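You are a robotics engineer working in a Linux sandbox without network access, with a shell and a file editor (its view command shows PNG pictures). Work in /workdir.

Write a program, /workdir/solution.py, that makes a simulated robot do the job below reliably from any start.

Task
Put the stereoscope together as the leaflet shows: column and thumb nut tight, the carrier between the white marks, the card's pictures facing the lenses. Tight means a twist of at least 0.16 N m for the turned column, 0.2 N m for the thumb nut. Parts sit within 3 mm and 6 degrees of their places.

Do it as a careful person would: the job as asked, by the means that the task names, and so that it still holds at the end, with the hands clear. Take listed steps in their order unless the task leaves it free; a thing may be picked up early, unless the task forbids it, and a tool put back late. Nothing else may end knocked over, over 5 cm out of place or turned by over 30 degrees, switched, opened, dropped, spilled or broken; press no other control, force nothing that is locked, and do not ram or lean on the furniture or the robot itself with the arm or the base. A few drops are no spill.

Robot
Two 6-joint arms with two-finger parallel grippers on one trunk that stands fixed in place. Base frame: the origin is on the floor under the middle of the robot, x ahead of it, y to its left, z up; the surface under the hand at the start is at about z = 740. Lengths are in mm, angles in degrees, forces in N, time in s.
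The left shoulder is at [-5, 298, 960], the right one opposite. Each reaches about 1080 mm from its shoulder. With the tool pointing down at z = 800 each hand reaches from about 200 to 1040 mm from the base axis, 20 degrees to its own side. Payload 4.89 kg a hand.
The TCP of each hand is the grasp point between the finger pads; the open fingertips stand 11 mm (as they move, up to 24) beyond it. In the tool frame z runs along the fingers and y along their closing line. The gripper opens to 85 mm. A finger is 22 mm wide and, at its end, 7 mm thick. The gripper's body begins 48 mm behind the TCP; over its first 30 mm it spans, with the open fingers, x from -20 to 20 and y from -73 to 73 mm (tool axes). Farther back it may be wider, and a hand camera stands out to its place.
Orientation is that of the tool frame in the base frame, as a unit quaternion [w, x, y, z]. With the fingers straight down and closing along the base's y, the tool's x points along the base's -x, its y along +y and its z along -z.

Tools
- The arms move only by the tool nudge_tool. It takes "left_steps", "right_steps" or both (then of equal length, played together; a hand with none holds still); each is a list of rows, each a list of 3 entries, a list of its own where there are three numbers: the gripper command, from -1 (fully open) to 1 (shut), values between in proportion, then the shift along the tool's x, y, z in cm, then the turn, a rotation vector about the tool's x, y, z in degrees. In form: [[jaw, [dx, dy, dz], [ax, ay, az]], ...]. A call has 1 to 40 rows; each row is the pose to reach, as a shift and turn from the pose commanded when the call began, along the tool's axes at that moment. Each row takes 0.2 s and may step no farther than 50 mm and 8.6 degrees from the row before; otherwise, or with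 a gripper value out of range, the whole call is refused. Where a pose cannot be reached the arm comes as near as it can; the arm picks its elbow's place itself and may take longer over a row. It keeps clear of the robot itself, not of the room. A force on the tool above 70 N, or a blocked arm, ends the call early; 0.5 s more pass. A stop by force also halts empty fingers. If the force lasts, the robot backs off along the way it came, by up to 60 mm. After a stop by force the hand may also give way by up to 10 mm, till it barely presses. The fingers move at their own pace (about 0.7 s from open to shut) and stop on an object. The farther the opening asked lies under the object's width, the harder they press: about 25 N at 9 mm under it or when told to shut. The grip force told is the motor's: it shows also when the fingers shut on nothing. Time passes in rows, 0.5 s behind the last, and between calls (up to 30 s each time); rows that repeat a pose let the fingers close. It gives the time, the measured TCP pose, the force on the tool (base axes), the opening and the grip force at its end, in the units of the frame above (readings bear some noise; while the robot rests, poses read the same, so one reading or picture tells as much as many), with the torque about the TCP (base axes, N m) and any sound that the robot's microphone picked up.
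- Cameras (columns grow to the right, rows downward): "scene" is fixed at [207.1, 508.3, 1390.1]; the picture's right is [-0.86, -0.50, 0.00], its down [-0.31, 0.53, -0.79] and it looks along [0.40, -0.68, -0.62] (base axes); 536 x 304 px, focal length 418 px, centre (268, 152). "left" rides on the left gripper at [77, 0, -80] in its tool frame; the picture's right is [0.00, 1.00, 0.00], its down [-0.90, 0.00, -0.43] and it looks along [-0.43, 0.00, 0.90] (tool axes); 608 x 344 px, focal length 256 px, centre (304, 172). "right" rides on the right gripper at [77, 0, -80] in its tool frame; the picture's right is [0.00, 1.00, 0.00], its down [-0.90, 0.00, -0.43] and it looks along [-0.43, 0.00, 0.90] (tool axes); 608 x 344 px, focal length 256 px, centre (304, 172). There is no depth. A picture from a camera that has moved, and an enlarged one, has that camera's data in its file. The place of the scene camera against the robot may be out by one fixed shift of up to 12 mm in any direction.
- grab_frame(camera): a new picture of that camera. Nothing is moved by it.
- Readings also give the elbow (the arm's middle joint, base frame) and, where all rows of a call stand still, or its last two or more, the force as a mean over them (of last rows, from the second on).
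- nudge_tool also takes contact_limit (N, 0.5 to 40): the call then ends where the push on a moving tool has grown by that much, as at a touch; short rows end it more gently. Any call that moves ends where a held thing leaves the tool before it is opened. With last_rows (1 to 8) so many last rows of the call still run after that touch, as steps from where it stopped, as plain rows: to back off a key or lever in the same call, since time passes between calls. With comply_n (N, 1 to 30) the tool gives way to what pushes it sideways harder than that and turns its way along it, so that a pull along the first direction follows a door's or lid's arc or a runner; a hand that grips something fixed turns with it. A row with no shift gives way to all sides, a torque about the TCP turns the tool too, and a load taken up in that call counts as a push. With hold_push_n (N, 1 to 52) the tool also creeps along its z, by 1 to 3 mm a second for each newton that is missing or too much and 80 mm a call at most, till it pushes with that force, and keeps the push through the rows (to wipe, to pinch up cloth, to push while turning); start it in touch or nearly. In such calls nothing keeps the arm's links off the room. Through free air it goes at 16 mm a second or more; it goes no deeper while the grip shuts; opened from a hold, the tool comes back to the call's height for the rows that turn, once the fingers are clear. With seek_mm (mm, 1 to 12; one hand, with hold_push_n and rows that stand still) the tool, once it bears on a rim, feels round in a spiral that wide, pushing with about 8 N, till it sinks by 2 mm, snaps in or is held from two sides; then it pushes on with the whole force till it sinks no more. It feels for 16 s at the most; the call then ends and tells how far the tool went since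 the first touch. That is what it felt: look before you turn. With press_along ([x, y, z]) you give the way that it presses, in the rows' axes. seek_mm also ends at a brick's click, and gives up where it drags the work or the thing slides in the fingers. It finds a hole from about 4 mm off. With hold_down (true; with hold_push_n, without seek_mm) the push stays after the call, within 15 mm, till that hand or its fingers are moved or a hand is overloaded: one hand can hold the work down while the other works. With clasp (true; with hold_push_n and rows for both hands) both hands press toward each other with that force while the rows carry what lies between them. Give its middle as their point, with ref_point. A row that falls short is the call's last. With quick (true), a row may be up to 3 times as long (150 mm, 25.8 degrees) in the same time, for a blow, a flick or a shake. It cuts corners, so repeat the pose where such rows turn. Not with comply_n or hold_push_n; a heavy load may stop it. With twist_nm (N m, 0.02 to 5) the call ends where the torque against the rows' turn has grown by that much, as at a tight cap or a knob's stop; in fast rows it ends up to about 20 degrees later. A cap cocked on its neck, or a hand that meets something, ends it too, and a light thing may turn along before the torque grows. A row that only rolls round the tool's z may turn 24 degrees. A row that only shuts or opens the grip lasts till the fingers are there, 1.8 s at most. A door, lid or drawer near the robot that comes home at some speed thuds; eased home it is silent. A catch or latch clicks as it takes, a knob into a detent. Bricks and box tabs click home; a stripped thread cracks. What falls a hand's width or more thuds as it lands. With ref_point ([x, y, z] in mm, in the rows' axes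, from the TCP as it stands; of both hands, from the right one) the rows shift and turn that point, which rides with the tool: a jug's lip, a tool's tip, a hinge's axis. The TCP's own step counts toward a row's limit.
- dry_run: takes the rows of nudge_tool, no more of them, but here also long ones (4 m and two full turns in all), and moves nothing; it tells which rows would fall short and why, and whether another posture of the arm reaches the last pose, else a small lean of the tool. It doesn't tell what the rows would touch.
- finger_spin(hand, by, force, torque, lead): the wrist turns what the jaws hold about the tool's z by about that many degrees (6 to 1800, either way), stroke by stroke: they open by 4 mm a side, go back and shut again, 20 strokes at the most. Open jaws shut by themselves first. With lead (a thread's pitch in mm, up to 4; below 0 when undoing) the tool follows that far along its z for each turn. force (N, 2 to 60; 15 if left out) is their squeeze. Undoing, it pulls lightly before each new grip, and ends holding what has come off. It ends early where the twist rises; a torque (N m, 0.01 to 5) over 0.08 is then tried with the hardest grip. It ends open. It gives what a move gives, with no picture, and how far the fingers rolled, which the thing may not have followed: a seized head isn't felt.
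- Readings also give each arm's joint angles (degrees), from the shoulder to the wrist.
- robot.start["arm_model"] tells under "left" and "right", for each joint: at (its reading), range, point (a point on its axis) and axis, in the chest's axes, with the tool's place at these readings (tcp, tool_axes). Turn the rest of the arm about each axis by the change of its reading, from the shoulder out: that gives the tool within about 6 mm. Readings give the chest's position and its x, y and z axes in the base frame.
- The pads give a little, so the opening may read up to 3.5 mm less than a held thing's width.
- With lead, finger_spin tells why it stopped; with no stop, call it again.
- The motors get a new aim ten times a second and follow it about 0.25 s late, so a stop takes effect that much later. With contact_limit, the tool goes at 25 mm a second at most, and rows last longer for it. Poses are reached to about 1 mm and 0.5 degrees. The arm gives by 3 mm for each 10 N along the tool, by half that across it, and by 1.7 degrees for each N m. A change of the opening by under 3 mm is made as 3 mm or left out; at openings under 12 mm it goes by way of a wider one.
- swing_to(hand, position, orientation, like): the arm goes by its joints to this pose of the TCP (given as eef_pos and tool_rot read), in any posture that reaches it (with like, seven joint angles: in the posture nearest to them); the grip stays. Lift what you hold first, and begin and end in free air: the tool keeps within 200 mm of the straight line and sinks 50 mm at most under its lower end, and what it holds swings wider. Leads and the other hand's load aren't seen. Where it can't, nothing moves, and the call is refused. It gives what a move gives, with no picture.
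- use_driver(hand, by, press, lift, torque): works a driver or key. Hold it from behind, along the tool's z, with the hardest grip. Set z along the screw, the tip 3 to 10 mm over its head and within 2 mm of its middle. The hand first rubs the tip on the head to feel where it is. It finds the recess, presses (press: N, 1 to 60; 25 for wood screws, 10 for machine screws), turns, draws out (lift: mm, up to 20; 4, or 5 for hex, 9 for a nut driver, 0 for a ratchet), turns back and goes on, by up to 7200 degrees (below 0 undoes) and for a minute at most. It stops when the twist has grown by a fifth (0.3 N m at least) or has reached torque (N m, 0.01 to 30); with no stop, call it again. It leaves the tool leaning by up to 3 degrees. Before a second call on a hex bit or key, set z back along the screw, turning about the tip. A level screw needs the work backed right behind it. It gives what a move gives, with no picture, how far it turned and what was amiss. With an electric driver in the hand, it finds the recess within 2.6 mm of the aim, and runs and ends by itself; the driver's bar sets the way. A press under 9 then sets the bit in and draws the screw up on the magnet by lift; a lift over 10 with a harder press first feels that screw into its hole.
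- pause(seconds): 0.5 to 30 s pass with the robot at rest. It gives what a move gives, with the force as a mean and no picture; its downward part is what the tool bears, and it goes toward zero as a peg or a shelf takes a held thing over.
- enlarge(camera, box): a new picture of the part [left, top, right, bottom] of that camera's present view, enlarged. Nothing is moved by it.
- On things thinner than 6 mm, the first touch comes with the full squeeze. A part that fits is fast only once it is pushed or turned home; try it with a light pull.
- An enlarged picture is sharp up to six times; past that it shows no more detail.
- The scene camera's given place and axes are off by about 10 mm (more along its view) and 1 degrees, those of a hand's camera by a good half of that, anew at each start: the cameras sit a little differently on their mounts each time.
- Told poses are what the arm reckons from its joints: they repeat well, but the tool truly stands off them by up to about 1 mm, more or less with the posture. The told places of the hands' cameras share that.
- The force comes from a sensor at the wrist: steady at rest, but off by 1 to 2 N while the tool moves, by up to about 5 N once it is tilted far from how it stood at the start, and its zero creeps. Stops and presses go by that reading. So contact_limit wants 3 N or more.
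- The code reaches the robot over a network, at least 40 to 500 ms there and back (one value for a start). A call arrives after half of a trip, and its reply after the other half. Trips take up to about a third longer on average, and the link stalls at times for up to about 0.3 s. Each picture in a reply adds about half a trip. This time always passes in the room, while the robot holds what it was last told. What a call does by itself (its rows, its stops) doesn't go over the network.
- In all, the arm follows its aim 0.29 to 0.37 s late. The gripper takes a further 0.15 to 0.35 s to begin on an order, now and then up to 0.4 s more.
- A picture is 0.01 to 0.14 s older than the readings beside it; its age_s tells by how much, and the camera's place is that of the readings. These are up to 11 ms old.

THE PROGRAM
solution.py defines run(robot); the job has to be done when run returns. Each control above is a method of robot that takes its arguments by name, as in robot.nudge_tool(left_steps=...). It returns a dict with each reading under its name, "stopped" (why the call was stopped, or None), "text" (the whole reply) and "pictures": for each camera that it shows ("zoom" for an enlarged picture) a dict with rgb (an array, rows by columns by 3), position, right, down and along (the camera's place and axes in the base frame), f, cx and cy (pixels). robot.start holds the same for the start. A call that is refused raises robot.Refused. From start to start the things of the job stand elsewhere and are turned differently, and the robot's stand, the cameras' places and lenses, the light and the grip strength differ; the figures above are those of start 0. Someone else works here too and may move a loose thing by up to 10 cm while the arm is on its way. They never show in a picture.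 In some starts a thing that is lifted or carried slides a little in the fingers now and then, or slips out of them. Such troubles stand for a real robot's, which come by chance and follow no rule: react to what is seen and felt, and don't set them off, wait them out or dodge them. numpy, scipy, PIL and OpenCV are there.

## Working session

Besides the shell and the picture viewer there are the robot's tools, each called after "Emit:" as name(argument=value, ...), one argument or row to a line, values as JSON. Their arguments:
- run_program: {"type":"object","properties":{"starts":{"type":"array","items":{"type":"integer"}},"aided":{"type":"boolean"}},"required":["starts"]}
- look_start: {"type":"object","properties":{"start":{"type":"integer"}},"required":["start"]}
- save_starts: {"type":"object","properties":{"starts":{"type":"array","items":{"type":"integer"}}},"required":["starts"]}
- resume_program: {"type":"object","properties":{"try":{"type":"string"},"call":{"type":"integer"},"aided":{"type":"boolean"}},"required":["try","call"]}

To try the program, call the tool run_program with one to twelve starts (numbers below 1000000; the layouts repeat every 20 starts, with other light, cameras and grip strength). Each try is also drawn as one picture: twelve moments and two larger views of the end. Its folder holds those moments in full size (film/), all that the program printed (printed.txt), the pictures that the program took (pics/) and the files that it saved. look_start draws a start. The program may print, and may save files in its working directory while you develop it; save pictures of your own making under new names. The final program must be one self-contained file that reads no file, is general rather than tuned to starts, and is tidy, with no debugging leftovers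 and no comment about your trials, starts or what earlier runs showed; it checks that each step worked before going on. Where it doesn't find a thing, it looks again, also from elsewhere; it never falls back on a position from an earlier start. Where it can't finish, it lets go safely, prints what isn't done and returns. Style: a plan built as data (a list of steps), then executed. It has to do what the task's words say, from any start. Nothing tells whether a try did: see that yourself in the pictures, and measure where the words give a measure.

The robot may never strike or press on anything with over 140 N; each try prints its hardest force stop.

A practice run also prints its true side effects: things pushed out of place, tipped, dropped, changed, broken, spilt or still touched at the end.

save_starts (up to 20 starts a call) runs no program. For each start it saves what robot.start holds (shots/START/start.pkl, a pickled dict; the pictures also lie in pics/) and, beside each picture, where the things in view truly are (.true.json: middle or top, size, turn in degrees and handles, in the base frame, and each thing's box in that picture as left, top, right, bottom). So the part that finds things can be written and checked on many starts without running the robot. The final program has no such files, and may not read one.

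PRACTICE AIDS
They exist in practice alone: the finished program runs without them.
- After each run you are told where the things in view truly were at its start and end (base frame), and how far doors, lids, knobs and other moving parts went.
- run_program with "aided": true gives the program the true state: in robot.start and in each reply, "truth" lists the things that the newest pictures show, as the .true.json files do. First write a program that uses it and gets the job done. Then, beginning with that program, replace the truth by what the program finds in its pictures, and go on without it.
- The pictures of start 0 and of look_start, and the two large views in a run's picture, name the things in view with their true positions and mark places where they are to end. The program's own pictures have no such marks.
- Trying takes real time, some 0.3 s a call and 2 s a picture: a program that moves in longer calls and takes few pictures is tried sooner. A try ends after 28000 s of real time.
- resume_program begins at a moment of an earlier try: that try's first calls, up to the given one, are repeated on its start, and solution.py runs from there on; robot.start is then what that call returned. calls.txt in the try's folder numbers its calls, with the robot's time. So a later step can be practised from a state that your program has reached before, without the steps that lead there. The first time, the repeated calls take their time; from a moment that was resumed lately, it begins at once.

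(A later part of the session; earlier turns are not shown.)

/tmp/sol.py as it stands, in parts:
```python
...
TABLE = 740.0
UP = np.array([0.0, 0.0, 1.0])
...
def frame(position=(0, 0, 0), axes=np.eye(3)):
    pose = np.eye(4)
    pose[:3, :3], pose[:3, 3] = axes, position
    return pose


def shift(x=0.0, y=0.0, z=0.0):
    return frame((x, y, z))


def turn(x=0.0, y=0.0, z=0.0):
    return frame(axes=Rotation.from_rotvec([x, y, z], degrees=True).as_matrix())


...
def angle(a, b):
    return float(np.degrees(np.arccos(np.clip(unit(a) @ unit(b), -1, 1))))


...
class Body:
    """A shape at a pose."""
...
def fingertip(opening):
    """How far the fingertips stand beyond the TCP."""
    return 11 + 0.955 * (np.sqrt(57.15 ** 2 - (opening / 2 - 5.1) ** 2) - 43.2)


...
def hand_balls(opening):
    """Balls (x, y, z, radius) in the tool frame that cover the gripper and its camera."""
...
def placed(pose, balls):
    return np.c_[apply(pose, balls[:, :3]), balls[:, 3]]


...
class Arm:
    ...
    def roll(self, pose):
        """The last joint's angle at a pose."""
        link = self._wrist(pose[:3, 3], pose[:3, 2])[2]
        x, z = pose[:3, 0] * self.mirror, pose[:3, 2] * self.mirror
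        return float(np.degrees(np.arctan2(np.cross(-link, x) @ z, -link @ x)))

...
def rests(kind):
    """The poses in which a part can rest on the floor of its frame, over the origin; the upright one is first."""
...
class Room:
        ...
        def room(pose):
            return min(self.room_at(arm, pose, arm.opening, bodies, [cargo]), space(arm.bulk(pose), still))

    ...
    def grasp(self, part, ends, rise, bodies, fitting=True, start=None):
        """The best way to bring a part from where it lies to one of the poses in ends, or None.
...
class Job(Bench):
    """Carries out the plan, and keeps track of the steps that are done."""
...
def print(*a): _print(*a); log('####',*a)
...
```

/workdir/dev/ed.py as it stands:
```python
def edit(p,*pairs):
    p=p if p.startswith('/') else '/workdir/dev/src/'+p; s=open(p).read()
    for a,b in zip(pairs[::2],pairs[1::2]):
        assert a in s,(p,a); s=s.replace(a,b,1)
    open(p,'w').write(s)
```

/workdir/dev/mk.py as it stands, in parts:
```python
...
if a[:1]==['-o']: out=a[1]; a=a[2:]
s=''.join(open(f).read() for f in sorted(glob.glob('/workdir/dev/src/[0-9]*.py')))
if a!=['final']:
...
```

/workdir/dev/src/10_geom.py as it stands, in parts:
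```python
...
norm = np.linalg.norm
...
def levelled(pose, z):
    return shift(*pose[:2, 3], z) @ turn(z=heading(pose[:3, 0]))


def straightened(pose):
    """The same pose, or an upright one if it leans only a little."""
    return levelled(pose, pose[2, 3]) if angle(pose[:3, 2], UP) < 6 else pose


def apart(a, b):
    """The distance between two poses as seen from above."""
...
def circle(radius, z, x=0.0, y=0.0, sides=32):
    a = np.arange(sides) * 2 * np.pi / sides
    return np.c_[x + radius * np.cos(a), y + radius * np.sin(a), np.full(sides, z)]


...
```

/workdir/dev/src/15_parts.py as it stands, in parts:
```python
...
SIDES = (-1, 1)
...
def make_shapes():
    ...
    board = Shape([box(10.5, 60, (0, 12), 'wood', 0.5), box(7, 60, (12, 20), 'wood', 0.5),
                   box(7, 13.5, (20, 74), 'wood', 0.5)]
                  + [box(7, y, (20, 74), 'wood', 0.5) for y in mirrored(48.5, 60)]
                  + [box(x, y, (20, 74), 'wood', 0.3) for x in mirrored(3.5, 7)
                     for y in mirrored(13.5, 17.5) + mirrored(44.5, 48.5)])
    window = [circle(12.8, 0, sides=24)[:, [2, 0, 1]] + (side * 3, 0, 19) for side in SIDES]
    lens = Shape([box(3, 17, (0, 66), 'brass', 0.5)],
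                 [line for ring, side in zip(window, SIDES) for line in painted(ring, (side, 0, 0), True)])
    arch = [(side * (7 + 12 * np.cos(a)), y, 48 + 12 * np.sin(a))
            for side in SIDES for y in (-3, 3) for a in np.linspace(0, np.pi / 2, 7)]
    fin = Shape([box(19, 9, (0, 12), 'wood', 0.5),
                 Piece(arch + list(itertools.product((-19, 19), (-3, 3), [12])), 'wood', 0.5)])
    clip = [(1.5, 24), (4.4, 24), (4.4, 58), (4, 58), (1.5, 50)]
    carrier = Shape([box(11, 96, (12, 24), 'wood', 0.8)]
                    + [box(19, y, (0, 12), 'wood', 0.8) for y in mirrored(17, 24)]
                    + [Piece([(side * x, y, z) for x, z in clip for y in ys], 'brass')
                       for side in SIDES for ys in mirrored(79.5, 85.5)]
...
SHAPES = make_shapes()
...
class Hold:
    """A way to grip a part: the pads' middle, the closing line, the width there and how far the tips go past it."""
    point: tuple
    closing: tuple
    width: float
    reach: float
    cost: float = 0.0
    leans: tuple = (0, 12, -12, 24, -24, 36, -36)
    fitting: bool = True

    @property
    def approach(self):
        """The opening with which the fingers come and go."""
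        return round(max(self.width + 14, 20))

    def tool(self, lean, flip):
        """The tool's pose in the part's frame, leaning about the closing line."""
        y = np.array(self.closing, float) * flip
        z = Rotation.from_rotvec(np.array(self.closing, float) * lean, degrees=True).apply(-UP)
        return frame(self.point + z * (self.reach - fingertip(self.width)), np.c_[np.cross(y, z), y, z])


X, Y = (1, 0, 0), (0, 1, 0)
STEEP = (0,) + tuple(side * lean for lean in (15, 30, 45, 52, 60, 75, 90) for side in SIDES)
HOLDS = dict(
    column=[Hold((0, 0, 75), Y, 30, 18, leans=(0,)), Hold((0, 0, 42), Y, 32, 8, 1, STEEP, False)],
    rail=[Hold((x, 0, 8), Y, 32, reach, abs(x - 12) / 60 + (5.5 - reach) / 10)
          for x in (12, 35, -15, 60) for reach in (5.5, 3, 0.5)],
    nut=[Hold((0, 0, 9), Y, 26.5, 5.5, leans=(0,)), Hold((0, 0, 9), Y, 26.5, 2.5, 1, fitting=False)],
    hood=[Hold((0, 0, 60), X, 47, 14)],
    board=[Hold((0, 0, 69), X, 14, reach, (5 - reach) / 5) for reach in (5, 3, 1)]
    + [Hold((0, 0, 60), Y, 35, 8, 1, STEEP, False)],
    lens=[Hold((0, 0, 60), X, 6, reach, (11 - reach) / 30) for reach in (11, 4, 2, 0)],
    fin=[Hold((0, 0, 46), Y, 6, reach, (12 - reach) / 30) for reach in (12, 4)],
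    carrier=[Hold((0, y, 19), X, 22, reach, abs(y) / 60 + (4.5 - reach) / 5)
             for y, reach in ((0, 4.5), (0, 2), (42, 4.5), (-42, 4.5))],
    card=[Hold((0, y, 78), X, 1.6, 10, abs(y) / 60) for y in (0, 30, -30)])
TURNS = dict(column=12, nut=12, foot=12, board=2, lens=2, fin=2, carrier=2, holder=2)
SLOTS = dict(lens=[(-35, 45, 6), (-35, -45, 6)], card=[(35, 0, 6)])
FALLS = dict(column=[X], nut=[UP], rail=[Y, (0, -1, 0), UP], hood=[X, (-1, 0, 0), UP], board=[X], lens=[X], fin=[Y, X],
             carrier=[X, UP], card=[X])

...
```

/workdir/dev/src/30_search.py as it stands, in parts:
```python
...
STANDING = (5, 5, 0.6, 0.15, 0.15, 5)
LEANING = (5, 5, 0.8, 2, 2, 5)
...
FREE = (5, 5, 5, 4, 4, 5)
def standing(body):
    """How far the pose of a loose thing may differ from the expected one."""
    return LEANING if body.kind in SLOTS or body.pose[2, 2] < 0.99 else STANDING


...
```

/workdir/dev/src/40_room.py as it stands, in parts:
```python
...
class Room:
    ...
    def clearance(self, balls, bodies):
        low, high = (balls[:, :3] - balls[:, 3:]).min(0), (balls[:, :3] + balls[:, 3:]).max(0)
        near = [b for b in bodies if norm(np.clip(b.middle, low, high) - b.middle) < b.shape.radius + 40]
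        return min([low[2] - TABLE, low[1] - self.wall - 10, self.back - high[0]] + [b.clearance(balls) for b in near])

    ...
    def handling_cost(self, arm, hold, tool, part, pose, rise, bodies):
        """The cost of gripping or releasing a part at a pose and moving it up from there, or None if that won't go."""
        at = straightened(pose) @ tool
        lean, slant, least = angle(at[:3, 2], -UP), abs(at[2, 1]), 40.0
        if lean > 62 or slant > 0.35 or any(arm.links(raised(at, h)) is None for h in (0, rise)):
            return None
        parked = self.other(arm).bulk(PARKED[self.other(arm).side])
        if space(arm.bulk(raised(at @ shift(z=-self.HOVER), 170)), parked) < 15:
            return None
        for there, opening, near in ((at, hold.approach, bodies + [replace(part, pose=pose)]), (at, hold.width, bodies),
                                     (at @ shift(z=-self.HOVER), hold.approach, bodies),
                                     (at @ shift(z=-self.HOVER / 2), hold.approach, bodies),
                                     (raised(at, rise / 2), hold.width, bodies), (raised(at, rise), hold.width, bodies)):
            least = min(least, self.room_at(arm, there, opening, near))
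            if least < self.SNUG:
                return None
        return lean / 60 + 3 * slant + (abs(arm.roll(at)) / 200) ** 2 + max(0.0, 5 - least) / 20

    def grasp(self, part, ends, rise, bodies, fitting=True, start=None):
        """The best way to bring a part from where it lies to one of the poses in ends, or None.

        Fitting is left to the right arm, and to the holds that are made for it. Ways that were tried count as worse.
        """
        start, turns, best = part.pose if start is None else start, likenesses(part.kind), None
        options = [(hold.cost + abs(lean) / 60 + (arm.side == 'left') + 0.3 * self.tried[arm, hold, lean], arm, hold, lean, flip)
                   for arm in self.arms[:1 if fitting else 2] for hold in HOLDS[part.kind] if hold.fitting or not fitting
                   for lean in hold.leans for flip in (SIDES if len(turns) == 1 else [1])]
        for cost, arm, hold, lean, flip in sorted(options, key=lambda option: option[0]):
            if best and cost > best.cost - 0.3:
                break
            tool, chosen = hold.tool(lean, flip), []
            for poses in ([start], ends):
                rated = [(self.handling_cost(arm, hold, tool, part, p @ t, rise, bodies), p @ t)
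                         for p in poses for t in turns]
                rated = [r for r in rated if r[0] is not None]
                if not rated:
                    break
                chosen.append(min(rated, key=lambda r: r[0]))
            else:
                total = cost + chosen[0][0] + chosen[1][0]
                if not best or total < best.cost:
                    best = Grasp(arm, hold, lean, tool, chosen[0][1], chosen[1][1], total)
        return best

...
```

```bash
cd /workdir; cat dev/fake.py; cat runs/029_start41/calls.txt | sed -n 95,135p | cut -c1-200
```

```text
"""Kinematic stand-in for the robot (development only). usage: fake.py layout [options]"""
import sys,os,pickle,json,runpy,time,glob
import numpy as np, cv2
from scipy.spatial.transform import Rotation
G={}; exec(compile(''.join(open(f).read() for f in sorted(glob.glob('/workdir/dev/src/[12]*.py'))),'fakesrc','exec'),G); globals().update({k:v for k,v in G.items() if not k.startswith('__')})
NAMES={'leaflet':'leaflet','iron foot':'foot','slide rail':'rail','eye hood':'hood','lens board':'board','framed lens':'lens','dividing fin':'fin','card carrier':'carrier','stereo card':'card','turned column':'column','thumb nut':'nut','slotted holder':'holder'}
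BACK={v:k for k,v in NAMES.items()}
COL=dict(wood=(72,50,38),brass=(100,78,33),iron=(52,48,48),steel=(190,190,190),tin=(175,170,165),felt=(105,60,58),pasteboard=(120,102,78),beech=(125,100,70),paper=(180,172,165),pad=(28,28,28))
def layout(s):
    T={}
    for f in glob.glob(f'/workdir/shots/{s%20}/pics/000_*.true.json'):
        for t in json.load(open(f))['things']: T[(t['name'],tuple(t['centre']))]=t
    f=f'/workdir/dev/truth{s%20}.json'
    if os.path.exists(f):
        for t in json.load(open(f)): T[(t['name'],tuple(t['centre']))]=t
    out=[]
    for t in T.values():
        if t['name'] in NAMES:
            k=NAMES[t['name']]; sh=SHAPES[k]; P=shift(*t['centre'])@turn(z=t['yaw']+(90 if k in('holder','leaflet') else 0))
            if t['tilt']>45: P=P@turn(y=t['tilt'])
            P=P@shift(*-sh.middle); low=apply(P,sh.corners)[:,2].min()
            out.append(Body(sh,shift(z=(746 if k in('lens','card') else 740)-low)@P,k))
    ks=[b.kind for b in out]
    if 'holder' not in ks: out.append(Body(SHAPES['holder'],out[ks.index('card')].pose@shift(-35,0,-6),'holder'))
    if 'leaflet' not in ks:
        r=out[ks.index('rail')].pose[:3,3]; out.append(Body(SHAPES['leaflet'],shift(max(r[0]+45,870),-230,740),'leaflet'))
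    return out
class Fake:
    class Refused(Exception): pass
    def __init__(s,n,events=()):
        s.rng=np.random.default_rng(n); s.bodies=layout(n); st=pickle.load(open(f'/workdir/shots/{n%20}/start.pkl','rb'))
        s.wall={4:-625,6:-625,12:-625,5:-675,17:-675}.get(n%20,-575); s.t=0; s.calls=0; s.pics=0; s.events=list(events); s.fixed={}; s.turned={}; s.warn=set()
        s.start=st; link=Link(s); s.arms={k:Arm(link,k) for k in('left','right')}
        s.pose={k:a.pose for k,a in s.arms.items()}; s.open=dict(left=85.,right=85.); s.held=dict(left=None,right=None); s.grip={}; s.tz=0
        s.mount={k:from_vector(s.rng.normal(size=6)*[3,3,3,.3,.3,.3]) for k in s.pose}
        pics={k:s.render(k) for k in s.pose}; s.start=dict(st,**s.reply()); s.start['pictures']=dict(st['pictures'],**pics)
    def reply(s,stopped=None,**k):
        s.calls+=1; s.t+=0.5; r=dict(stopped=stopped,text=str(stopped or ''),time_s=round(s.t,1),pictures={})
        for a,p in s.pose.items():
            x,y,z,w=Rotation.from_matrix(p[:3,:3]).as_quat()
            r.update({a+'_eef_pos':p[:3,3].round(1).tolist(),a+'_tool_rot':np.round([w,x,y,z],3).tolist(),a+'_opening':round(s.open[a],1),a+'_wrist_force':[0,0,0],a+'_mean force':[0,0,0],a+'_ft_torque':[0,0,s.tz]})
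        r['truth']=[dict(name=BACK[b.kind],centre=b.middle.round().tolist(),tilt=round(angle(b.pose[:3,2],UP)),yaw=round(heading(b.pose[:3,1])-90-(90 if b.kind in('holder','leaflet') else 0))) for b in s.bodies]
        r.update(k); return r
    def render(s,side,box=None):
        p0=s.start['pictures'][side]; f,c=p0['f'],np.array([304.,172.])
        if box: z=608/(box[2]-box[0]); f,c=f*z,(c-box[:2])*z
        told=s.pose[side]@CAMERA; cam=told@s.mount[side]; back=inv(cam); S=2
        im=np.zeros((344*S,608*S,3),np.uint8); im[:]=(112,114,116)
        def draw(pts,col):
            L=apply(back,pts)
            if (L[:,2]<5).any():
                out=[]
                for a,b in zip(L,np.roll(L,-1,0)):
                    if a[2]>=5: out.append(a)
                    if (a[2]>=5)!=(b[2]>=5): out.append(a+(b-a)*(5-a[2])/(b[2]-a[2]))
                if len(out)<3: return
                L=np.array(out)
            px=np.clip((c+f*L[:,:2]/L[:,2:])*S-.5,-1e5,1e5); cv2.fillConvexPoly(im,np.rint(px*16).astype(np.int32),tuple(map(float,col)),8,4)
        draw(np.array([(0,s.wall,740),(1400,s.wall,740),(1400,s.wall,1800),(0,s.wall,1800)]),(78,92,75))
        items=[]; h=s.open[side]/2; tip=fingertip(2*h)
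        fingers=Body(type('S',(),dict(pieces=[p for p in pad_pieces(h,tip)])),s.pose[side])
        for b in s.bodies+[fingers]:
            eye=apply(inv(b.pose),cam[:3,3])
            for p in b.shape.pieces:
                top=apply(b.pose,p.points)[:,2]
                items.append(((round(top.min()/2)+(999 if b is s.held[side] else 0),-norm(p.middle-eye)) if b is not fingers else (top.min()/2+(0 if s.held[side] is not None else 99),0),b,p,eye))
        for _,b,p,eye in sorted(items,key=lambda i:i[0]):
            for t,n in zip(p.triangles,p.normals):
                if n@(eye-t[0])>0:
                    col=np.array(COL[p.material],float)
                    draw(apply(b.pose,t),np.clip(col*(0.8+0.38*(b.pose[:3,:3]@n)@unit(np.array([-.4,.3,.8]))),0,255))
            if b.kind=='card' and eye[0]<-1: draw(apply(b.pose,[(-.8,-80,13),(-.8,80,13),(-.8,80,33),(-.8,-80,33)]),(18,22,28))
            if b.kind=='rail' and p is b.shape.pieces[0] and eye[2]>12:
                for x in(80,120): draw(apply(b.pose,[(x-1,-15,12),(x+1,-15,12),(x+1,15,12),(x-1,15,12)]),(230,230,230))
                draw(apply(b.pose,circle(4.5,12)),(20,15,10))
        im=cv2.resize(im,(608,344),interpolation=cv2.INTER_AREA).astype(float)+s.rng.normal(0,2,(344,608,3)); s.pics+=1
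        return dict(rgb=np.clip(im,0,255).astype(np.uint8),position=told[:3,3].tolist(),right=told[:3,0].tolist(),down=told[:3,1].tolist(),along=told[:3,2].tolist(),f=f,cx=c[0],cy=c[1])
    def grab_frame(s,camera): return s.reply(pictures={camera:s.render(camera)})
    def enlarge(s,camera,box):
        assert 0<=box[0]<box[2]<=608 and 0<=box[1]<box[3]<=344,box
        return s.reply(pictures={'zoom':s.render(camera,box)})
    def pause(s,seconds): s.t+=seconds; return s.reply()
    def seats(s,part):
        for st in PLAN:
            if st.part.split()[0]==part.kind:
                for b in s.bodies:
                    if b.kind==st.base: yield st,b,b.pose@shift(*st.seat)
    def floor(s,part,pose,slack=1.0):
        """how far the part is above what stops it"""
        for st,b,seat in s.seats(part):
            d=norm((pose-seat)[:2,3]); h=pose[2,3]-seat[2,3]
            if d<12 and -20<h<st.depth+30 and pose[2,2]>.98:
                if d>slack and h>st.depth-1.6: return h-st.depth,None
                return h-(max(0,3.6-s.turned.get(part.kind,0)/288) if st.twist else 0),(st,b,seat)
        return apply(pose,part.shape.corners)[:,2].min()-740,None
    def say(s,m):
        if m not in s.warn: s.warn.add(m); print('FAKE:',m,'call',s.calls)
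    def nudge_tool(s,left_steps=None,right_steps=None,contact_limit=None,quick=False,hold_push_n=None,seek_mm=None,twist_nm=None,ref_point=(0,0,0),press_along=None,**k):
        side='left' if left_steps else 'right'; rows=left_steps or right_steps; json.dumps(rows); assert not k,k
        if not 1<=len(rows)<=40: raise s.Refused('rows')
        o=s.pose[side]; ref=shift(*ref_point); poses=[o@ref@from_vector(np.r_[np.array(r[1])*10,r[2]])@inv(ref) for r in rows]
        for a,b,r in zip([o]+poses,poses,rows):
            v=to_vector(inv(a)@b); m=3 if quick else 1
            if norm(v[:3])>50*m or norm(v[3:])>(max(24,8.6*m) if norm(v[3:5])<.01 else 8.6*m) or abs(r[0])>1: raise s.Refused(f'step {v}')
        stopped=None; s.t+=0.5; drop=0
        for p,r in zip(poses,rows):
            s.t+=0.2; part=s.held[side]; p=shift(z=-drop)@p; was=s.pose[side]
            if abs(s.arms[side].roll(p))>175: s.say('roll limit'); break
            if part is not None:
                h,on=s.floor(part,p@s.grip[side],4 if seek_mm else 3 if hold_push_n else 1)
                if on and (h<on[0].depth-2 or seek_mm):
                    d=(on[2]-p@s.grip[side])[:2,3]; p=shift(*d)@p
                if (hold_push_n or (h<.5 and norm(np.array(r[1]))==0)) and on and on[0].twist:
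                    dz=to_vector(inv(was)@p)[5]; s.turned[part.kind]=s.turned.get(part.kind,0)+dz; s.tz=round(.03+max(0,s.turned[part.kind]-1037)*.013,2)
                    if twist_nm and s.tz>twist_nm: stopped='the torque grew by the amount asked'
                if h<0 or hold_push_n:
                    p=shift(z=-h)@p; drop+=h
                    if contact_limit: stopped='the force on the tool changed by as much as was asked'
                    elif h<-2 and not hold_push_n: s.say(f'{part.kind} pressed by {h:.1f}')
                part.pose=p@s.grip[side]
                for b in s.bodies:
                    if b is not part and not(on or any(b is q for _,q,_ in s.seats(part))) and b.kind!='holder' and norm(b.middle-part.middle)<b.shape.radius+part.shape.radius:
                        if b.shape.distance(apply(inv(b.pose)@part.pose,part.shape.skin[::7])).min()<-.7: s.say(f'{part.kind} hits {b.kind}')
            s.pose[side]=p; want=42.5*(1-r[0])
            if abs(want-s.open[side])>1: s.fingers(side,want)
            balls=placed(p,hand_balls(round(s.open[side]))); L=s.arms[side].links(p)
            if L is None: s.say('beyond the joints')
            else: balls=np.vstack([balls,L])
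            if (balls[:,2]-balls[:,3]).min()<739.5: s.say('hand hits table')
            if (balls[:,1]-balls[:,3]).min()<s.wall: s.say('arm hits wall')
            for b in s.bodies:
                if b is not s.held[side] and b.clearance(balls)<-1.2:
                    s.say(f'hand hits {b.kind}')
                    if contact_limit: stopped='the force on the tool changed by as much as was asked'
            for e in list(s.events):
                m=e(s,side)
                if m: s.events.remove(e); stopped=m if isinstance(m,str) else stopped
            if stopped: break
        if seek_mm: stopped='it sank and bears again'; s.t+=3
        if not stopped and s.held[side] is None: s.pose[side]=s.pose[side]@from_vector(s.rng.normal(size=6)*[.25,.25,.2,.03,.03,.03])
        return s.reply(stopped)
    def fingers(s,side,want):
        p=s.pose[side]; part=s.held[side]
        if part is not None:
            if want>s.open[side]:
                s.held[side]=None; s.open[side]=want; s.tz=0; s.t+=1; h,on=s.floor(part,part.pose,3)
                if h>6: s.say(f'{part.kind} let go {h:.0f} above its rest')
                part.pose=shift(z=-h)@part.pose
                if on: part.pose=shift(*on[2][:2,3],part.pose[2,3])@turn(z=heading(part.pose[:3,0])); s.fixed[id(part)]=on[0].part
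            return
        s.t+=1
        if want<s.open[side]:
            tip=fingertip(min(s.open[side],want+20))
            def inside(b):
                q=apply(inv(p)@b.pose,np.vstack([b.shape.skin,b.shape.at])); return q[(abs(q[:,0])<11)&(q[:,2]<tip)&(q[:,2]>tip-37)&(abs(q[:,1])<s.open[side]/2+.5)]
            for b,q in sorted(((b,inside(b)) for b in s.bodies),key=lambda r:-np.ptp(r[1][:,1]) if len(r[1])>3 else 0):
                if len(q)>3 and np.ptp(q[:,1])>want:
                    if b.kind not in('nut','column'):
                        ax=max([sg*b.pose[:3,i] for i in range(3) for sg in SIDES],key=lambda a:a@p[:3,1]); c=apply(p,q.mean(0))
                        b.pose=shift(*c)@frame(axes=Rotation.align_vectors([p[:3,1]],[ax])[0].as_matrix())@shift(*-c)@b.pose; q=inside(b)
                    b.pose=p@shift(y=-(q[:,1].max()+q[:,1].min())/2)@inv(p)@b.pose
                    s.held[side],s.grip[side],s.open[side]=b,inv(p)@b.pose,max(1.9,np.ptp(q[:,1])-1); s.fixed.pop(id(b),0); return
        s.open[side]=want
def pad_pieces(h,tip):
    for sd in SIDES:
        yield Piece([(a*x,sd*y,z) for a in SIDES for y in (h+.1,h+6.9) for x,z in [(10.85,tip-37),(10.85,tip-3),(9.95,tip-.9),(7.85,tip)]],'pad')
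if __name__=='__main__':
    os.makedirs(f'/tmp/fake{sys.argv[1]}',exist_ok=True); os.chdir(f'/tmp/fake{sys.argv[1]}')
    ev=[]
    if len(sys.argv)>3:
        exec(open('/workdir/dev/events.py').read()); ev=[eval(a) for a in sys.argv[3:]]
    r=Fake(int(sys.argv[1]),ev); t=time.time()
    try: runpy.run_path(sys.argv[2])['run'](r)
    finally: print('FAKE END',sys.argv[1],'placed',len(r.fixed),'sim',round(r.t),'calls',r.calls,'pics',r.pics,'cpu',round(time.time()-t),sorted(r.warn))
95 152.7 s nudge_tool
96 154.3 s nudge_tool
97 155.8 s nudge_tool
98 158.6 s nudge_tool
99 159.9 s nudge_tool
100 161.1 s nudge_tool
101 163.2 s nudge_tool
102 164.5 s nudge_tool
103 166.3 s nudge_tool
104 167.8 s nudge_tool
105 169.4 s nudge_tool
106 170.9 s nudge_tool
107 172.4 s nudge_tool
108 175.2 s nudge_tool
109 176.5 s nudge_tool
110 177.7 s nudge_tool
111 179.8 s nudge_tool
112 181.3 s nudge_tool
113 183.1 s nudge_tool
114 184.6 s nudge_tool
115 186.2 s nudge_tool
116 187.7 s nudge_tool
117 189.3 s nudge_tool
118 192.0 s nudge_tool
119 193.3 s nudge_tool
120 194.5 s nudge_tool
121 196.6 s nudge_tool
122 198.0 s nudge_tool
123 199.7 s nudge_tool
124 201.2 s nudge_tool
125 202.8 s nudge_tool
126 204.3 s nudge_tool
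127 205.9 s nudge_tool
128 208.6 s nudge_tool
129 209.9 s nudge_tool
130 211.3 s nudge_tool
131 213.4 s nudge_tool
132 214.8 s nudge_tool
133 216.5 s nudge_tool
134 218.9 s nudge_tool
135 221.4 s nudge_tool
```

```bash
cd /workdir; cp -r dev/src /tmp/src_before_recovery; cat > /tmp/ed1.py <<'EOF'
exec(open('/workdir/dev/ed.py').read())
edit('15_parts.py',
'''    """A way to grip a part: the pads' middle, the closing line, the width there and how far the tips go past it."""
''','''    """A way to grip a part: a point of it, the closing line, the width there and how far the tips go past the point.

    A leaning hand is set back sideways by aside, so that the lower corners of its pads take a part that lies flat.
    """
''',
'''    fitting: bool = True

''','''    fitting: bool = True
    aside: float = 0.0

''',
'''        return frame(self.point + z * (self.reach - fingertip(self.width)), np.c_[np.cross(y, z), y, z])
''','''        offset = z * (self.reach - fingertip(self.width)) - np.cross(self.closing, z) * self.aside * np.sign(lean)
        return frame(self.point + offset, np.c_[np.cross(y, z), y, z])


def turning(point, closing, width, reach, aside=0.0, leans=(30, 38, 45, 52, 60, 75, 90)):
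    """A hold with which a part that has fallen over can be moved, and turned by a quarter about the closing line."""
    return Hold(point, closing, width, reach, 1.0, tuple(side * lean for lean in leans for side in SIDES), False, aside)
''',
'''STEEP = (0,) + tuple(side * lean for lean in (15, 30, 45, 52, 60, 75, 90) for side in SIDES)
''','',
'''Hold((0, 0, 42), Y, 32, 8, 1, STEEP, False)],''','''turning((0, 0, 42), Y, 32, 8, leans=(0, 15, 30, 45, 52, 60, 75, 90))],''',
'''    nut=[Hold((0, 0, 9), Y, 26.5, 5.5, leans=(0,)), Hold((0, 0, 9), Y, 26.5, 2.5, 1, fitting=False)],
    hood=[Hold((0, 0, 60), X, 47, 14)],
''','''    nut=[Hold((0, 0, 9), Y, 26.5, 5.5, leans=(0,)), turning((0, 0, 8), Y, 26.5, 3, -4, (0, 15, 30, 38, 45, 52, 90)),
         turning((0, 0, 6), Y, 26.5, 3, 4, (128, 135, 142, 150, 180))],
    hood=[Hold((0, 0, 60), X, 47, reach, (26 - reach) / 60) for reach in (26, 14)],
''',
'''    + [Hold((0, 0, 60), Y, 35, 8, 1, STEEP, False)],''','''    + [turning((0, 0, 44), Y, 35, 5.5, 5.5)],''',
'''for reach in (11, 4, 2, 0)],''','''for reach in (11, 4, 2, 0)]
    + [turning((0, 0, 33), Y, 34, 1.5, 9)],''',
'''for reach in (12, 4)],''','''for reach in (12, 4)]
    + [turning((0, 0, 24), X, 38, 4.5, 6), turning((0, 0, 36), Y, 6, 6)],''',
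'''((0, 4.5), (0, 2), (42, 4.5), (-42, 4.5))],''','''((0, 4.5), (0, 2), (42, 4.5), (-42, 4.5))]
    + [turning((0, side * 86.75, 42), Y, 14.5, 4.5, 7, (45, 52, 60, 75, 90, 105)) for side in SIDES],''',
'nut=[UP]','nut=[X, UP]')
EOF
python3 /tmp/ed1.py
cat > dev/t6.py <<'EOF'
# feasibility of regrasps for each rest
import sys,glob,pickle,time
exec(''.join(open(f).read() for f in sorted(glob.glob('/workdir/dev/src/[0-9]*.py'))))
class R: 
    start=pickle.load(open('/workdir/shots/1/start.pkl','rb')); Refused=Exception
j=Job(R); j.room.wall=-579
for kind in sys.argv[1:]:
    for i,rest in enumerate(rests(kind)):
        out=[]; t=time.time()
        for yaw in range(0,360,45):
            part=Body(SHAPES[kind],shift(650,-250,TABLE)@turn(z=yaw)@rest,kind); res=[]
            for r in rests(kind):
                g=j.room.grasp(part,[shift(570,-150,TABLE)@turn(z=y)@r for y in range(0,360,30)],30,[],fitting=False)
                res.append('-' if g is None else f'{g.arm.side[0]}{HOLDS[kind].index(g.hold)}:{g.lean}')
            out.append('/'.join(res))
        print(kind,i,f'tilt {angle(rest[:3,2],UP):.0f}',out,f'{time.time()-t:.0f}s')
EOF
python3 dev/t6.py lens fin board nut carrier column
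```

```text
lens 0 tilt 0 ['r0:0/r4:45', 'r0:0/r4:-38', 'r0:0/r4:45', 'r0:0/r4:-38', 'r0:0/r4:45', 'r0:0/r4:-38', 'r0:0/r4:45', 'r0:0/r4:-38'] 5s
lens 1 tilt 90 ['r4:-38/r4:-90', 'r4:-38/r4:-90', 'r4:-38/r4:-90', 'r4:45/r4:90', 'r4:60/r4:90', 'r4:45/r4:90', '-/r4:90', 'r4:-52/r4:-90'] 5s
fin 0 tilt 0 ['r0:0/r2:-38/r0:-36', 'r0:0/r2:-38/r0:-36', 'r0:0/r2:52/r0:-36', 'r0:0/r2:-38/r0:-36', 'r0:0/r2:-38/r0:-36', 'r0:0/r2:-38/r0:-36', 'r0:0/r2:52/r0:-36', 'r0:0/r2:-38/r0:-36'] 8s
fin 1 tilt 97 ['r2:-38/r2:-90/-', 'r2:52/r2:90/-', '-/r2:90/-', 'r2:52/r2:90/-', '-/r2:90/-', 'r2:60/r2:-90/-', 'r2:-45/r2:-90/-', 'r2:-38/r2:-90/-'] 4s
fin 2 tilt 90 ['r3:-38/-/r3:-75', 'r0:-36/-/r0:-36', 'r0:-36/-/r0:-36', 'r0:-36/-/r3:90', 'r3:60/-/r3:75', 'r3:52/-/r3:90', '-/-/r3:-90', 'r3:60/-/r3:-75'] 5s
board 0 tilt 0 ['r0:0/r3:52', 'r0:0/r3:-38', 'r0:0/r3:-38', 'r0:0/r3:-38', 'r0:0/r3:52', 'r0:0/r3:-38', 'r0:0/r3:-38', 'r0:0/r3:-38'] 4s
board 1 tilt 93 ['r3:-45/r3:-90', 'r3:-38/r3:-90', 'r3:-38/r3:-90', 'r3:52/r3:90', 'r3:60/r3:90', 'r3:52/r3:90', '-/r3:90', 'r3:60/r3:-90'] 4s
nut 0 tilt 0 ['r0:0/-/-', 'r0:0/-/-', 'r0:0/-/-', 'r0:0/-/-', 'r0:0/-/-', 'r0:0/-/-', 'r0:0/-/-', 'r0:0/-/-'] 18s
nut 1 tilt 90 ['-/r1:-90/-', '-/r1:-90/-', '-/r1:90/-', '-/r1:90/-', '-/r1:90/-', '-/r1:90/-', '-/r1:-90/-', '-/r1:-90/-'] 2s
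nut 2 tilt 180 ['-/-/r2:-180', '-/-/r2:-180', '-/-/r2:-180', '-/-/r2:-180', '-/-/r2:-180', '-/-/r2:-180', '-/-/r2:-180', '-/-/r2:-180'] 38s
carrier 0 tilt 0 ['r0:0/l5:-52/-', 'r0:0/r4:-52/-', 'r0:0/r5:-52/-', 'r0:0/r5:-52/-', 'r0:0/l5:-52/-', 'r0:0/r4:-52/-', 'r0:0/r5:-52/-', 'r0:0/r5:-52/-'] 7s
carrier 1 tilt 108 ['-/-/-', 'r5:-52/r5:-52/-', 'r5:-52/r5:-52/-', 'r4:-52/r4:-52/-', 'l4:-52/l4:-52/-', '-/-/-', '-/-/-', 'r5:-52/r5:-52/-'] 2s
carrier 2 tilt 180 ['-/-/-', '-/-/-', '-/-/-', '-/-/-', '-/-/-', '-/-/-', '-/-/-', '-/-/-'] 0s
column 0 tilt 0 ['r0:0/r1:-45', 'r0:0/r1:-45', 'r0:0/r1:-45', 'r0:0/r1:-45', 'r0:0/r1:-45', 'r0:0/r1:-45', 'r0:0/r1:-45', 'r0:0/r1:-45'] 13s
column 1 tilt 92 ['r1:-45/r1:-90', 'r1:-45/r1:-90', 'r1:-45/r1:-90', 'r1:52/r1:90', 'r1:60/r1:90', 'r1:60/r1:90', 'r1:60/r1:90', 'r1:60/r1:-90'] 13s
```

```bash
cd /workdir; cat > /tmp/ed2.py <<'EOF'
exec(open('/workdir/dev/ed.py').read())
edit('10_geom.py','a = np.arange(sides) * 2 * np.pi / sides','a = (np.arange(sides) + 0.5) * 2 * np.pi / sides')
edit('15_parts.py','carrier=[X, UP]','carrier=[X]',
'turning((0, side * 86.75, 42), Y, 14.5, 4.5, 7, (45, 52, 60, 75, 90, 105))','turning((0, side * 86.75, 44), Y, 14.5, 5.5, 5, (46, 50, 54, 58, 62, 90, 108))')
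EOF
python3 /tmp/ed2.py; python3 dev/t6.py nut carrier column
```

```text
nut 0 tilt 0 ['r0:0/r1:-45/-', 'r0:0/r1:45/-', 'r0:0/r1:-45/-', 'r0:0/r1:45/-', 'r0:0/r1:-45/-', 'r0:0/r1:45/-', 'r0:0/r1:-45/-', 'r0:0/r1:45/-'] 21s
nut 1 tilt 90 ['r1:-45/r1:-90/-', 'r1:-45/r1:-90/r2:-128', 'r1:-45/r1:-90/-', 'r1:45/r1:90/-', '-/r1:90/r2:135', 'r1:52/r1:90/r2:135', '-/r1:-90/r2:-128', '-/r1:-90/r2:-128'] 21s
nut 2 tilt 180 ['-/r2:-128/r2:-180', '-/r2:-128/r2:-180', '-/r2:-128/r2:-180', '-/r2:-128/r2:-180', '-/r2:-128/r2:-180', '-/r2:-128/r2:-180', '-/r2:-128/r2:-180', '-/r2:-128/r2:-180'] 46s
carrier 0 tilt 0 ['r0:0/l4:62', 'r0:0/r5:62', 'r0:0/r5:62', 'r0:0/r4:62', 'r0:0/l4:62', 'r0:0/r5:62', 'r0:0/r5:62', 'r0:0/r4:62'] 6s
carrier 1 tilt 108 ['-/r4:-90', 'r5:62/r5:-90', 'r5:62/r5:-90', 'r4:62/r4:90', 'l5:62/r4:90', '-/r5:90', '-/r4:-90', 'r4:62/r4:-90'] 4s
column 0 tilt 0 ['r0:0/r1:-45', 'r0:0/r1:-45', 'r0:0/r1:-45', 'r0:0/r1:-45', 'r0:0/r1:-45', 'r0:0/r1:-45', 'r0:0/r1:-45', 'r0:0/r1:-45'] 13s
column 1 tilt 92 ['r1:-45/r1:-90', 'r1:-45/r1:-90', 'r1:-45/r1:-90', 'r1:52/r1:90', 'r1:60/r1:90', 'r1:52/r1:90', '-/r1:-90', 'r1:-52/r1:-90'] 17s
```

```bash
cd /workdir; cat > /tmp/ed3.py <<'EOF'
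exec(open('/workdir/dev/ed.py').read())
edit('40_room.py',
"return lean / 60 + 3 * slant + (abs(arm.roll(at)) / 200) ** 2 + max(0.0, 5 - least) / 20",
"return lean / 60 + max(0.0, lean - 45) / 25 + 3 * slant + (arm.roll(at) / 200) ** 2 + max(0.0, 5 - least) / 20",
"""        options = [(hold.cost + abs(lean) / 60 + (arm.side == 'left') + 0.3 * self.tried[arm, hold, lean], arm, hold, lean, flip)
                   for arm in self.arms[:1 if fitting else 2] for hold in HOLDS[part.kind] if hold.fitting or not fitting
                   for lean in hold.leans for flip in (SIDES if len(turns) == 1 else [1])]
""","""        holds = [hold for hold in HOLDS[part.kind] if hold.fitting or not fitting]
        options = [(hold.cost + hold.fitting * abs(lean) / 60 + (arm.side == 'left') + 0.3 * self.tried[arm, hold, lean],
                    arm, hold, lean, flip) for arm in self.arms[:1 if fitting else 2] for hold in holds
                   for lean in hold.leans for flip in (SIDES if len(turns) == 1 else [1])]
""")
EOF
python3 /tmp/ed3.py; cat > /tmp/dbg.py <<'EOF'
import sys; sys.argv=['x']
exec(open('/workdir/dev/t6.py').read())
kind='carrier'; hold=HOLDS[kind][5]; arm=j.right
for lean in (-46,-50,-54,-58,-62,46,50,54,58,62):
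  for flip in (1,-1):
    tool=hold.tool(lean,flip); out=[]
    for r in rests(kind):
        pose=shift(570,-150,TABLE)@r; at=pose@tool; part=Body(SHAPES[kind],pose,kind)
        b=placed(at,hand_balls(hold.approach)); out.append((round(angle(at[:3,2],-UP)),round((b[:,2]-b[:,3]).min()-TABLE,1),round(part.clearance(b),1)))
    print(lean,flip,out)
EOF
python3 /tmp/dbg.py
```

```text
-46 1 [(46, np.float64(30.2), np.float64(6.2)), (62, np.float64(1.7), np.float64(6.2))]
-46 -1 [(46, np.float64(30.2), np.float64(6.2)), (62, np.float64(-35.7), np.float64(6.2))]
-50 1 [(50, np.float64(20.4), np.float64(5.7)), (58, np.float64(1.7), np.float64(5.7))]
-50 -1 [(50, np.float64(29.7), np.float64(5.7)), (58, np.float64(-26.0), np.float64(5.7))]
-54 1 [(54, np.float64(10.3), np.float64(5.2)), (54, np.float64(1.7), np.float64(5.2))]
-54 -1 [(54, np.float64(29.2), np.float64(5.2)), (54, np.float64(-16.3), np.float64(5.2))]
-58 1 [(58, np.float64(0.1), np.float64(4.8)), (50, np.float64(1.8), np.float64(4.8))]
-58 -1 [(58, np.float64(28.8), np.float64(4.8)), (50, np.float64(-6.5), np.float64(4.8))]
-62 1 [(62, np.float64(-9.9), np.float64(4.4)), (46, np.float64(1.8), np.float64(4.4))]
-62 -1 [(62, np.float64(28.4), np.float64(4.4)), (46, np.float64(1.8), np.float64(4.4))]
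46 1 [(46, np.float64(30.2), np.float64(6.2)), (154, np.float64(-212.4), np.float64(6.2))]
46 -1 [(46, np.float64(30.2), np.float64(6.2)), (154, np.float64(-212.4), np.float64(6.2))]
50 1 [(50, np.float64(29.7), np.float64(5.7)), (158, np.float64(-217.6), np.float64(5.7))]
50 -1 [(50, np.float64(20.4), np.float64(5.7)), (158, np.float64(-217.6), np.float64(5.7))]
54 1 [(54, np.float64(29.2), np.float64(5.2)), (162, np.float64(-222.0), np.float64(5.2))]
54 -1 [(54, np.float64(10.3), np.float64(5.2)), (162, np.float64(-222.0), np.float64(5.2))]
58 1 [(58, np.float64(28.8), np.float64(4.8)), (166, np.float64(-225.5), np.float64(4.8))]
58 -1 [(58, np.float64(0.1), np.float64(4.8)), (166, np.float64(-225.5), np.float64(4.8))]
62 1 [(62, np.float64(28.4), np.float64(4.4)), (170, np.float64(-228.1), np.float64(4.4))]
62 -1 [(62, np.float64(-9.9), np.float64(4.4)), (170, np.float64(-228.1), np.float64(4.4))]
```

```bash
cd /workdir; cat > /tmp/ed4.py <<'EOF'
exec(open('/workdir/dev/ed.py').read())
edit('15_parts.py','Y, 14.5, 5.5, 5,','Y, 14.5, 4, 5,',
'''    arch = [(side''','''    lens.skin_materials[(abs(lens.skin[:, 0]) > 2.9) & (norm(lens.skin[:, 1:] - (0, 19), axis=1) < 12.8)] = 'glass'
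    arch = [(side''')
edit('10_geom.py','''def straightened(pose):
    """The same pose, or an upright one if it leans only a little."""
    return levelled(pose, pose[2, 3]) if angle(pose[:3, 2], UP) < 6 else pose


''','')
edit('30_search.py','''    return LEANING if body.kind in SLOTS or body.pose[2, 2] < 0.99 else STANDING
''','''    if abs(body.pose[:3, :3] - straightened(body)[:3, :3]).max() == 0:
        return FREE
    return LEANING if body.kind in SLOTS or body.pose[2, 2] < 0.99 else STANDING
''')
EOF
grep -n "straightened\|standing(\|reversed_pose" dev/src/*.py
```

```text
dev/src/10_geom.py:74:def straightened(pose):
dev/src/30_search.py:11:def standing(body):
dev/src/30_search.py:103:def reversed_pose(body):
dev/src/30_search.py:136:    for pose in [body.pose] + ([reversed_pose(body)] if body.kind in ('rail', 'hood') else []):
dev/src/30_search.py:141:        find.body.pose = reversed_pose(find.body)
dev/src/30_search.py:156:            find = examine(body, views, standing(body), 15 if kind == 'leaflet' else 5, bias=0)
dev/src/40_room.py:102:        at = straightened(pose) @ tool
dev/src/50_bench.py:125:        self.travel(arm, [straightened(part.pose) @ grasp.tool @ shift(z=-Room.HOVER)])
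dev/src/50_bench.py:129:        goal = straightened(part.pose) @ grasp.tool
dev/src/50_bench.py:135:        part.pose, free = straightened(part.pose), arm.weigh()
dev/src/60_job.py:43:                guesses = [Guess(body, views, standing(body)) for body in self.bodies.values() if body.kind != 'leaflet']
dev/src/60_job.py:215:                           standing(part))
dev/src/60_job.py:259:        grasp = self.fetch(step, plan, FREE if up else standing(part))
```

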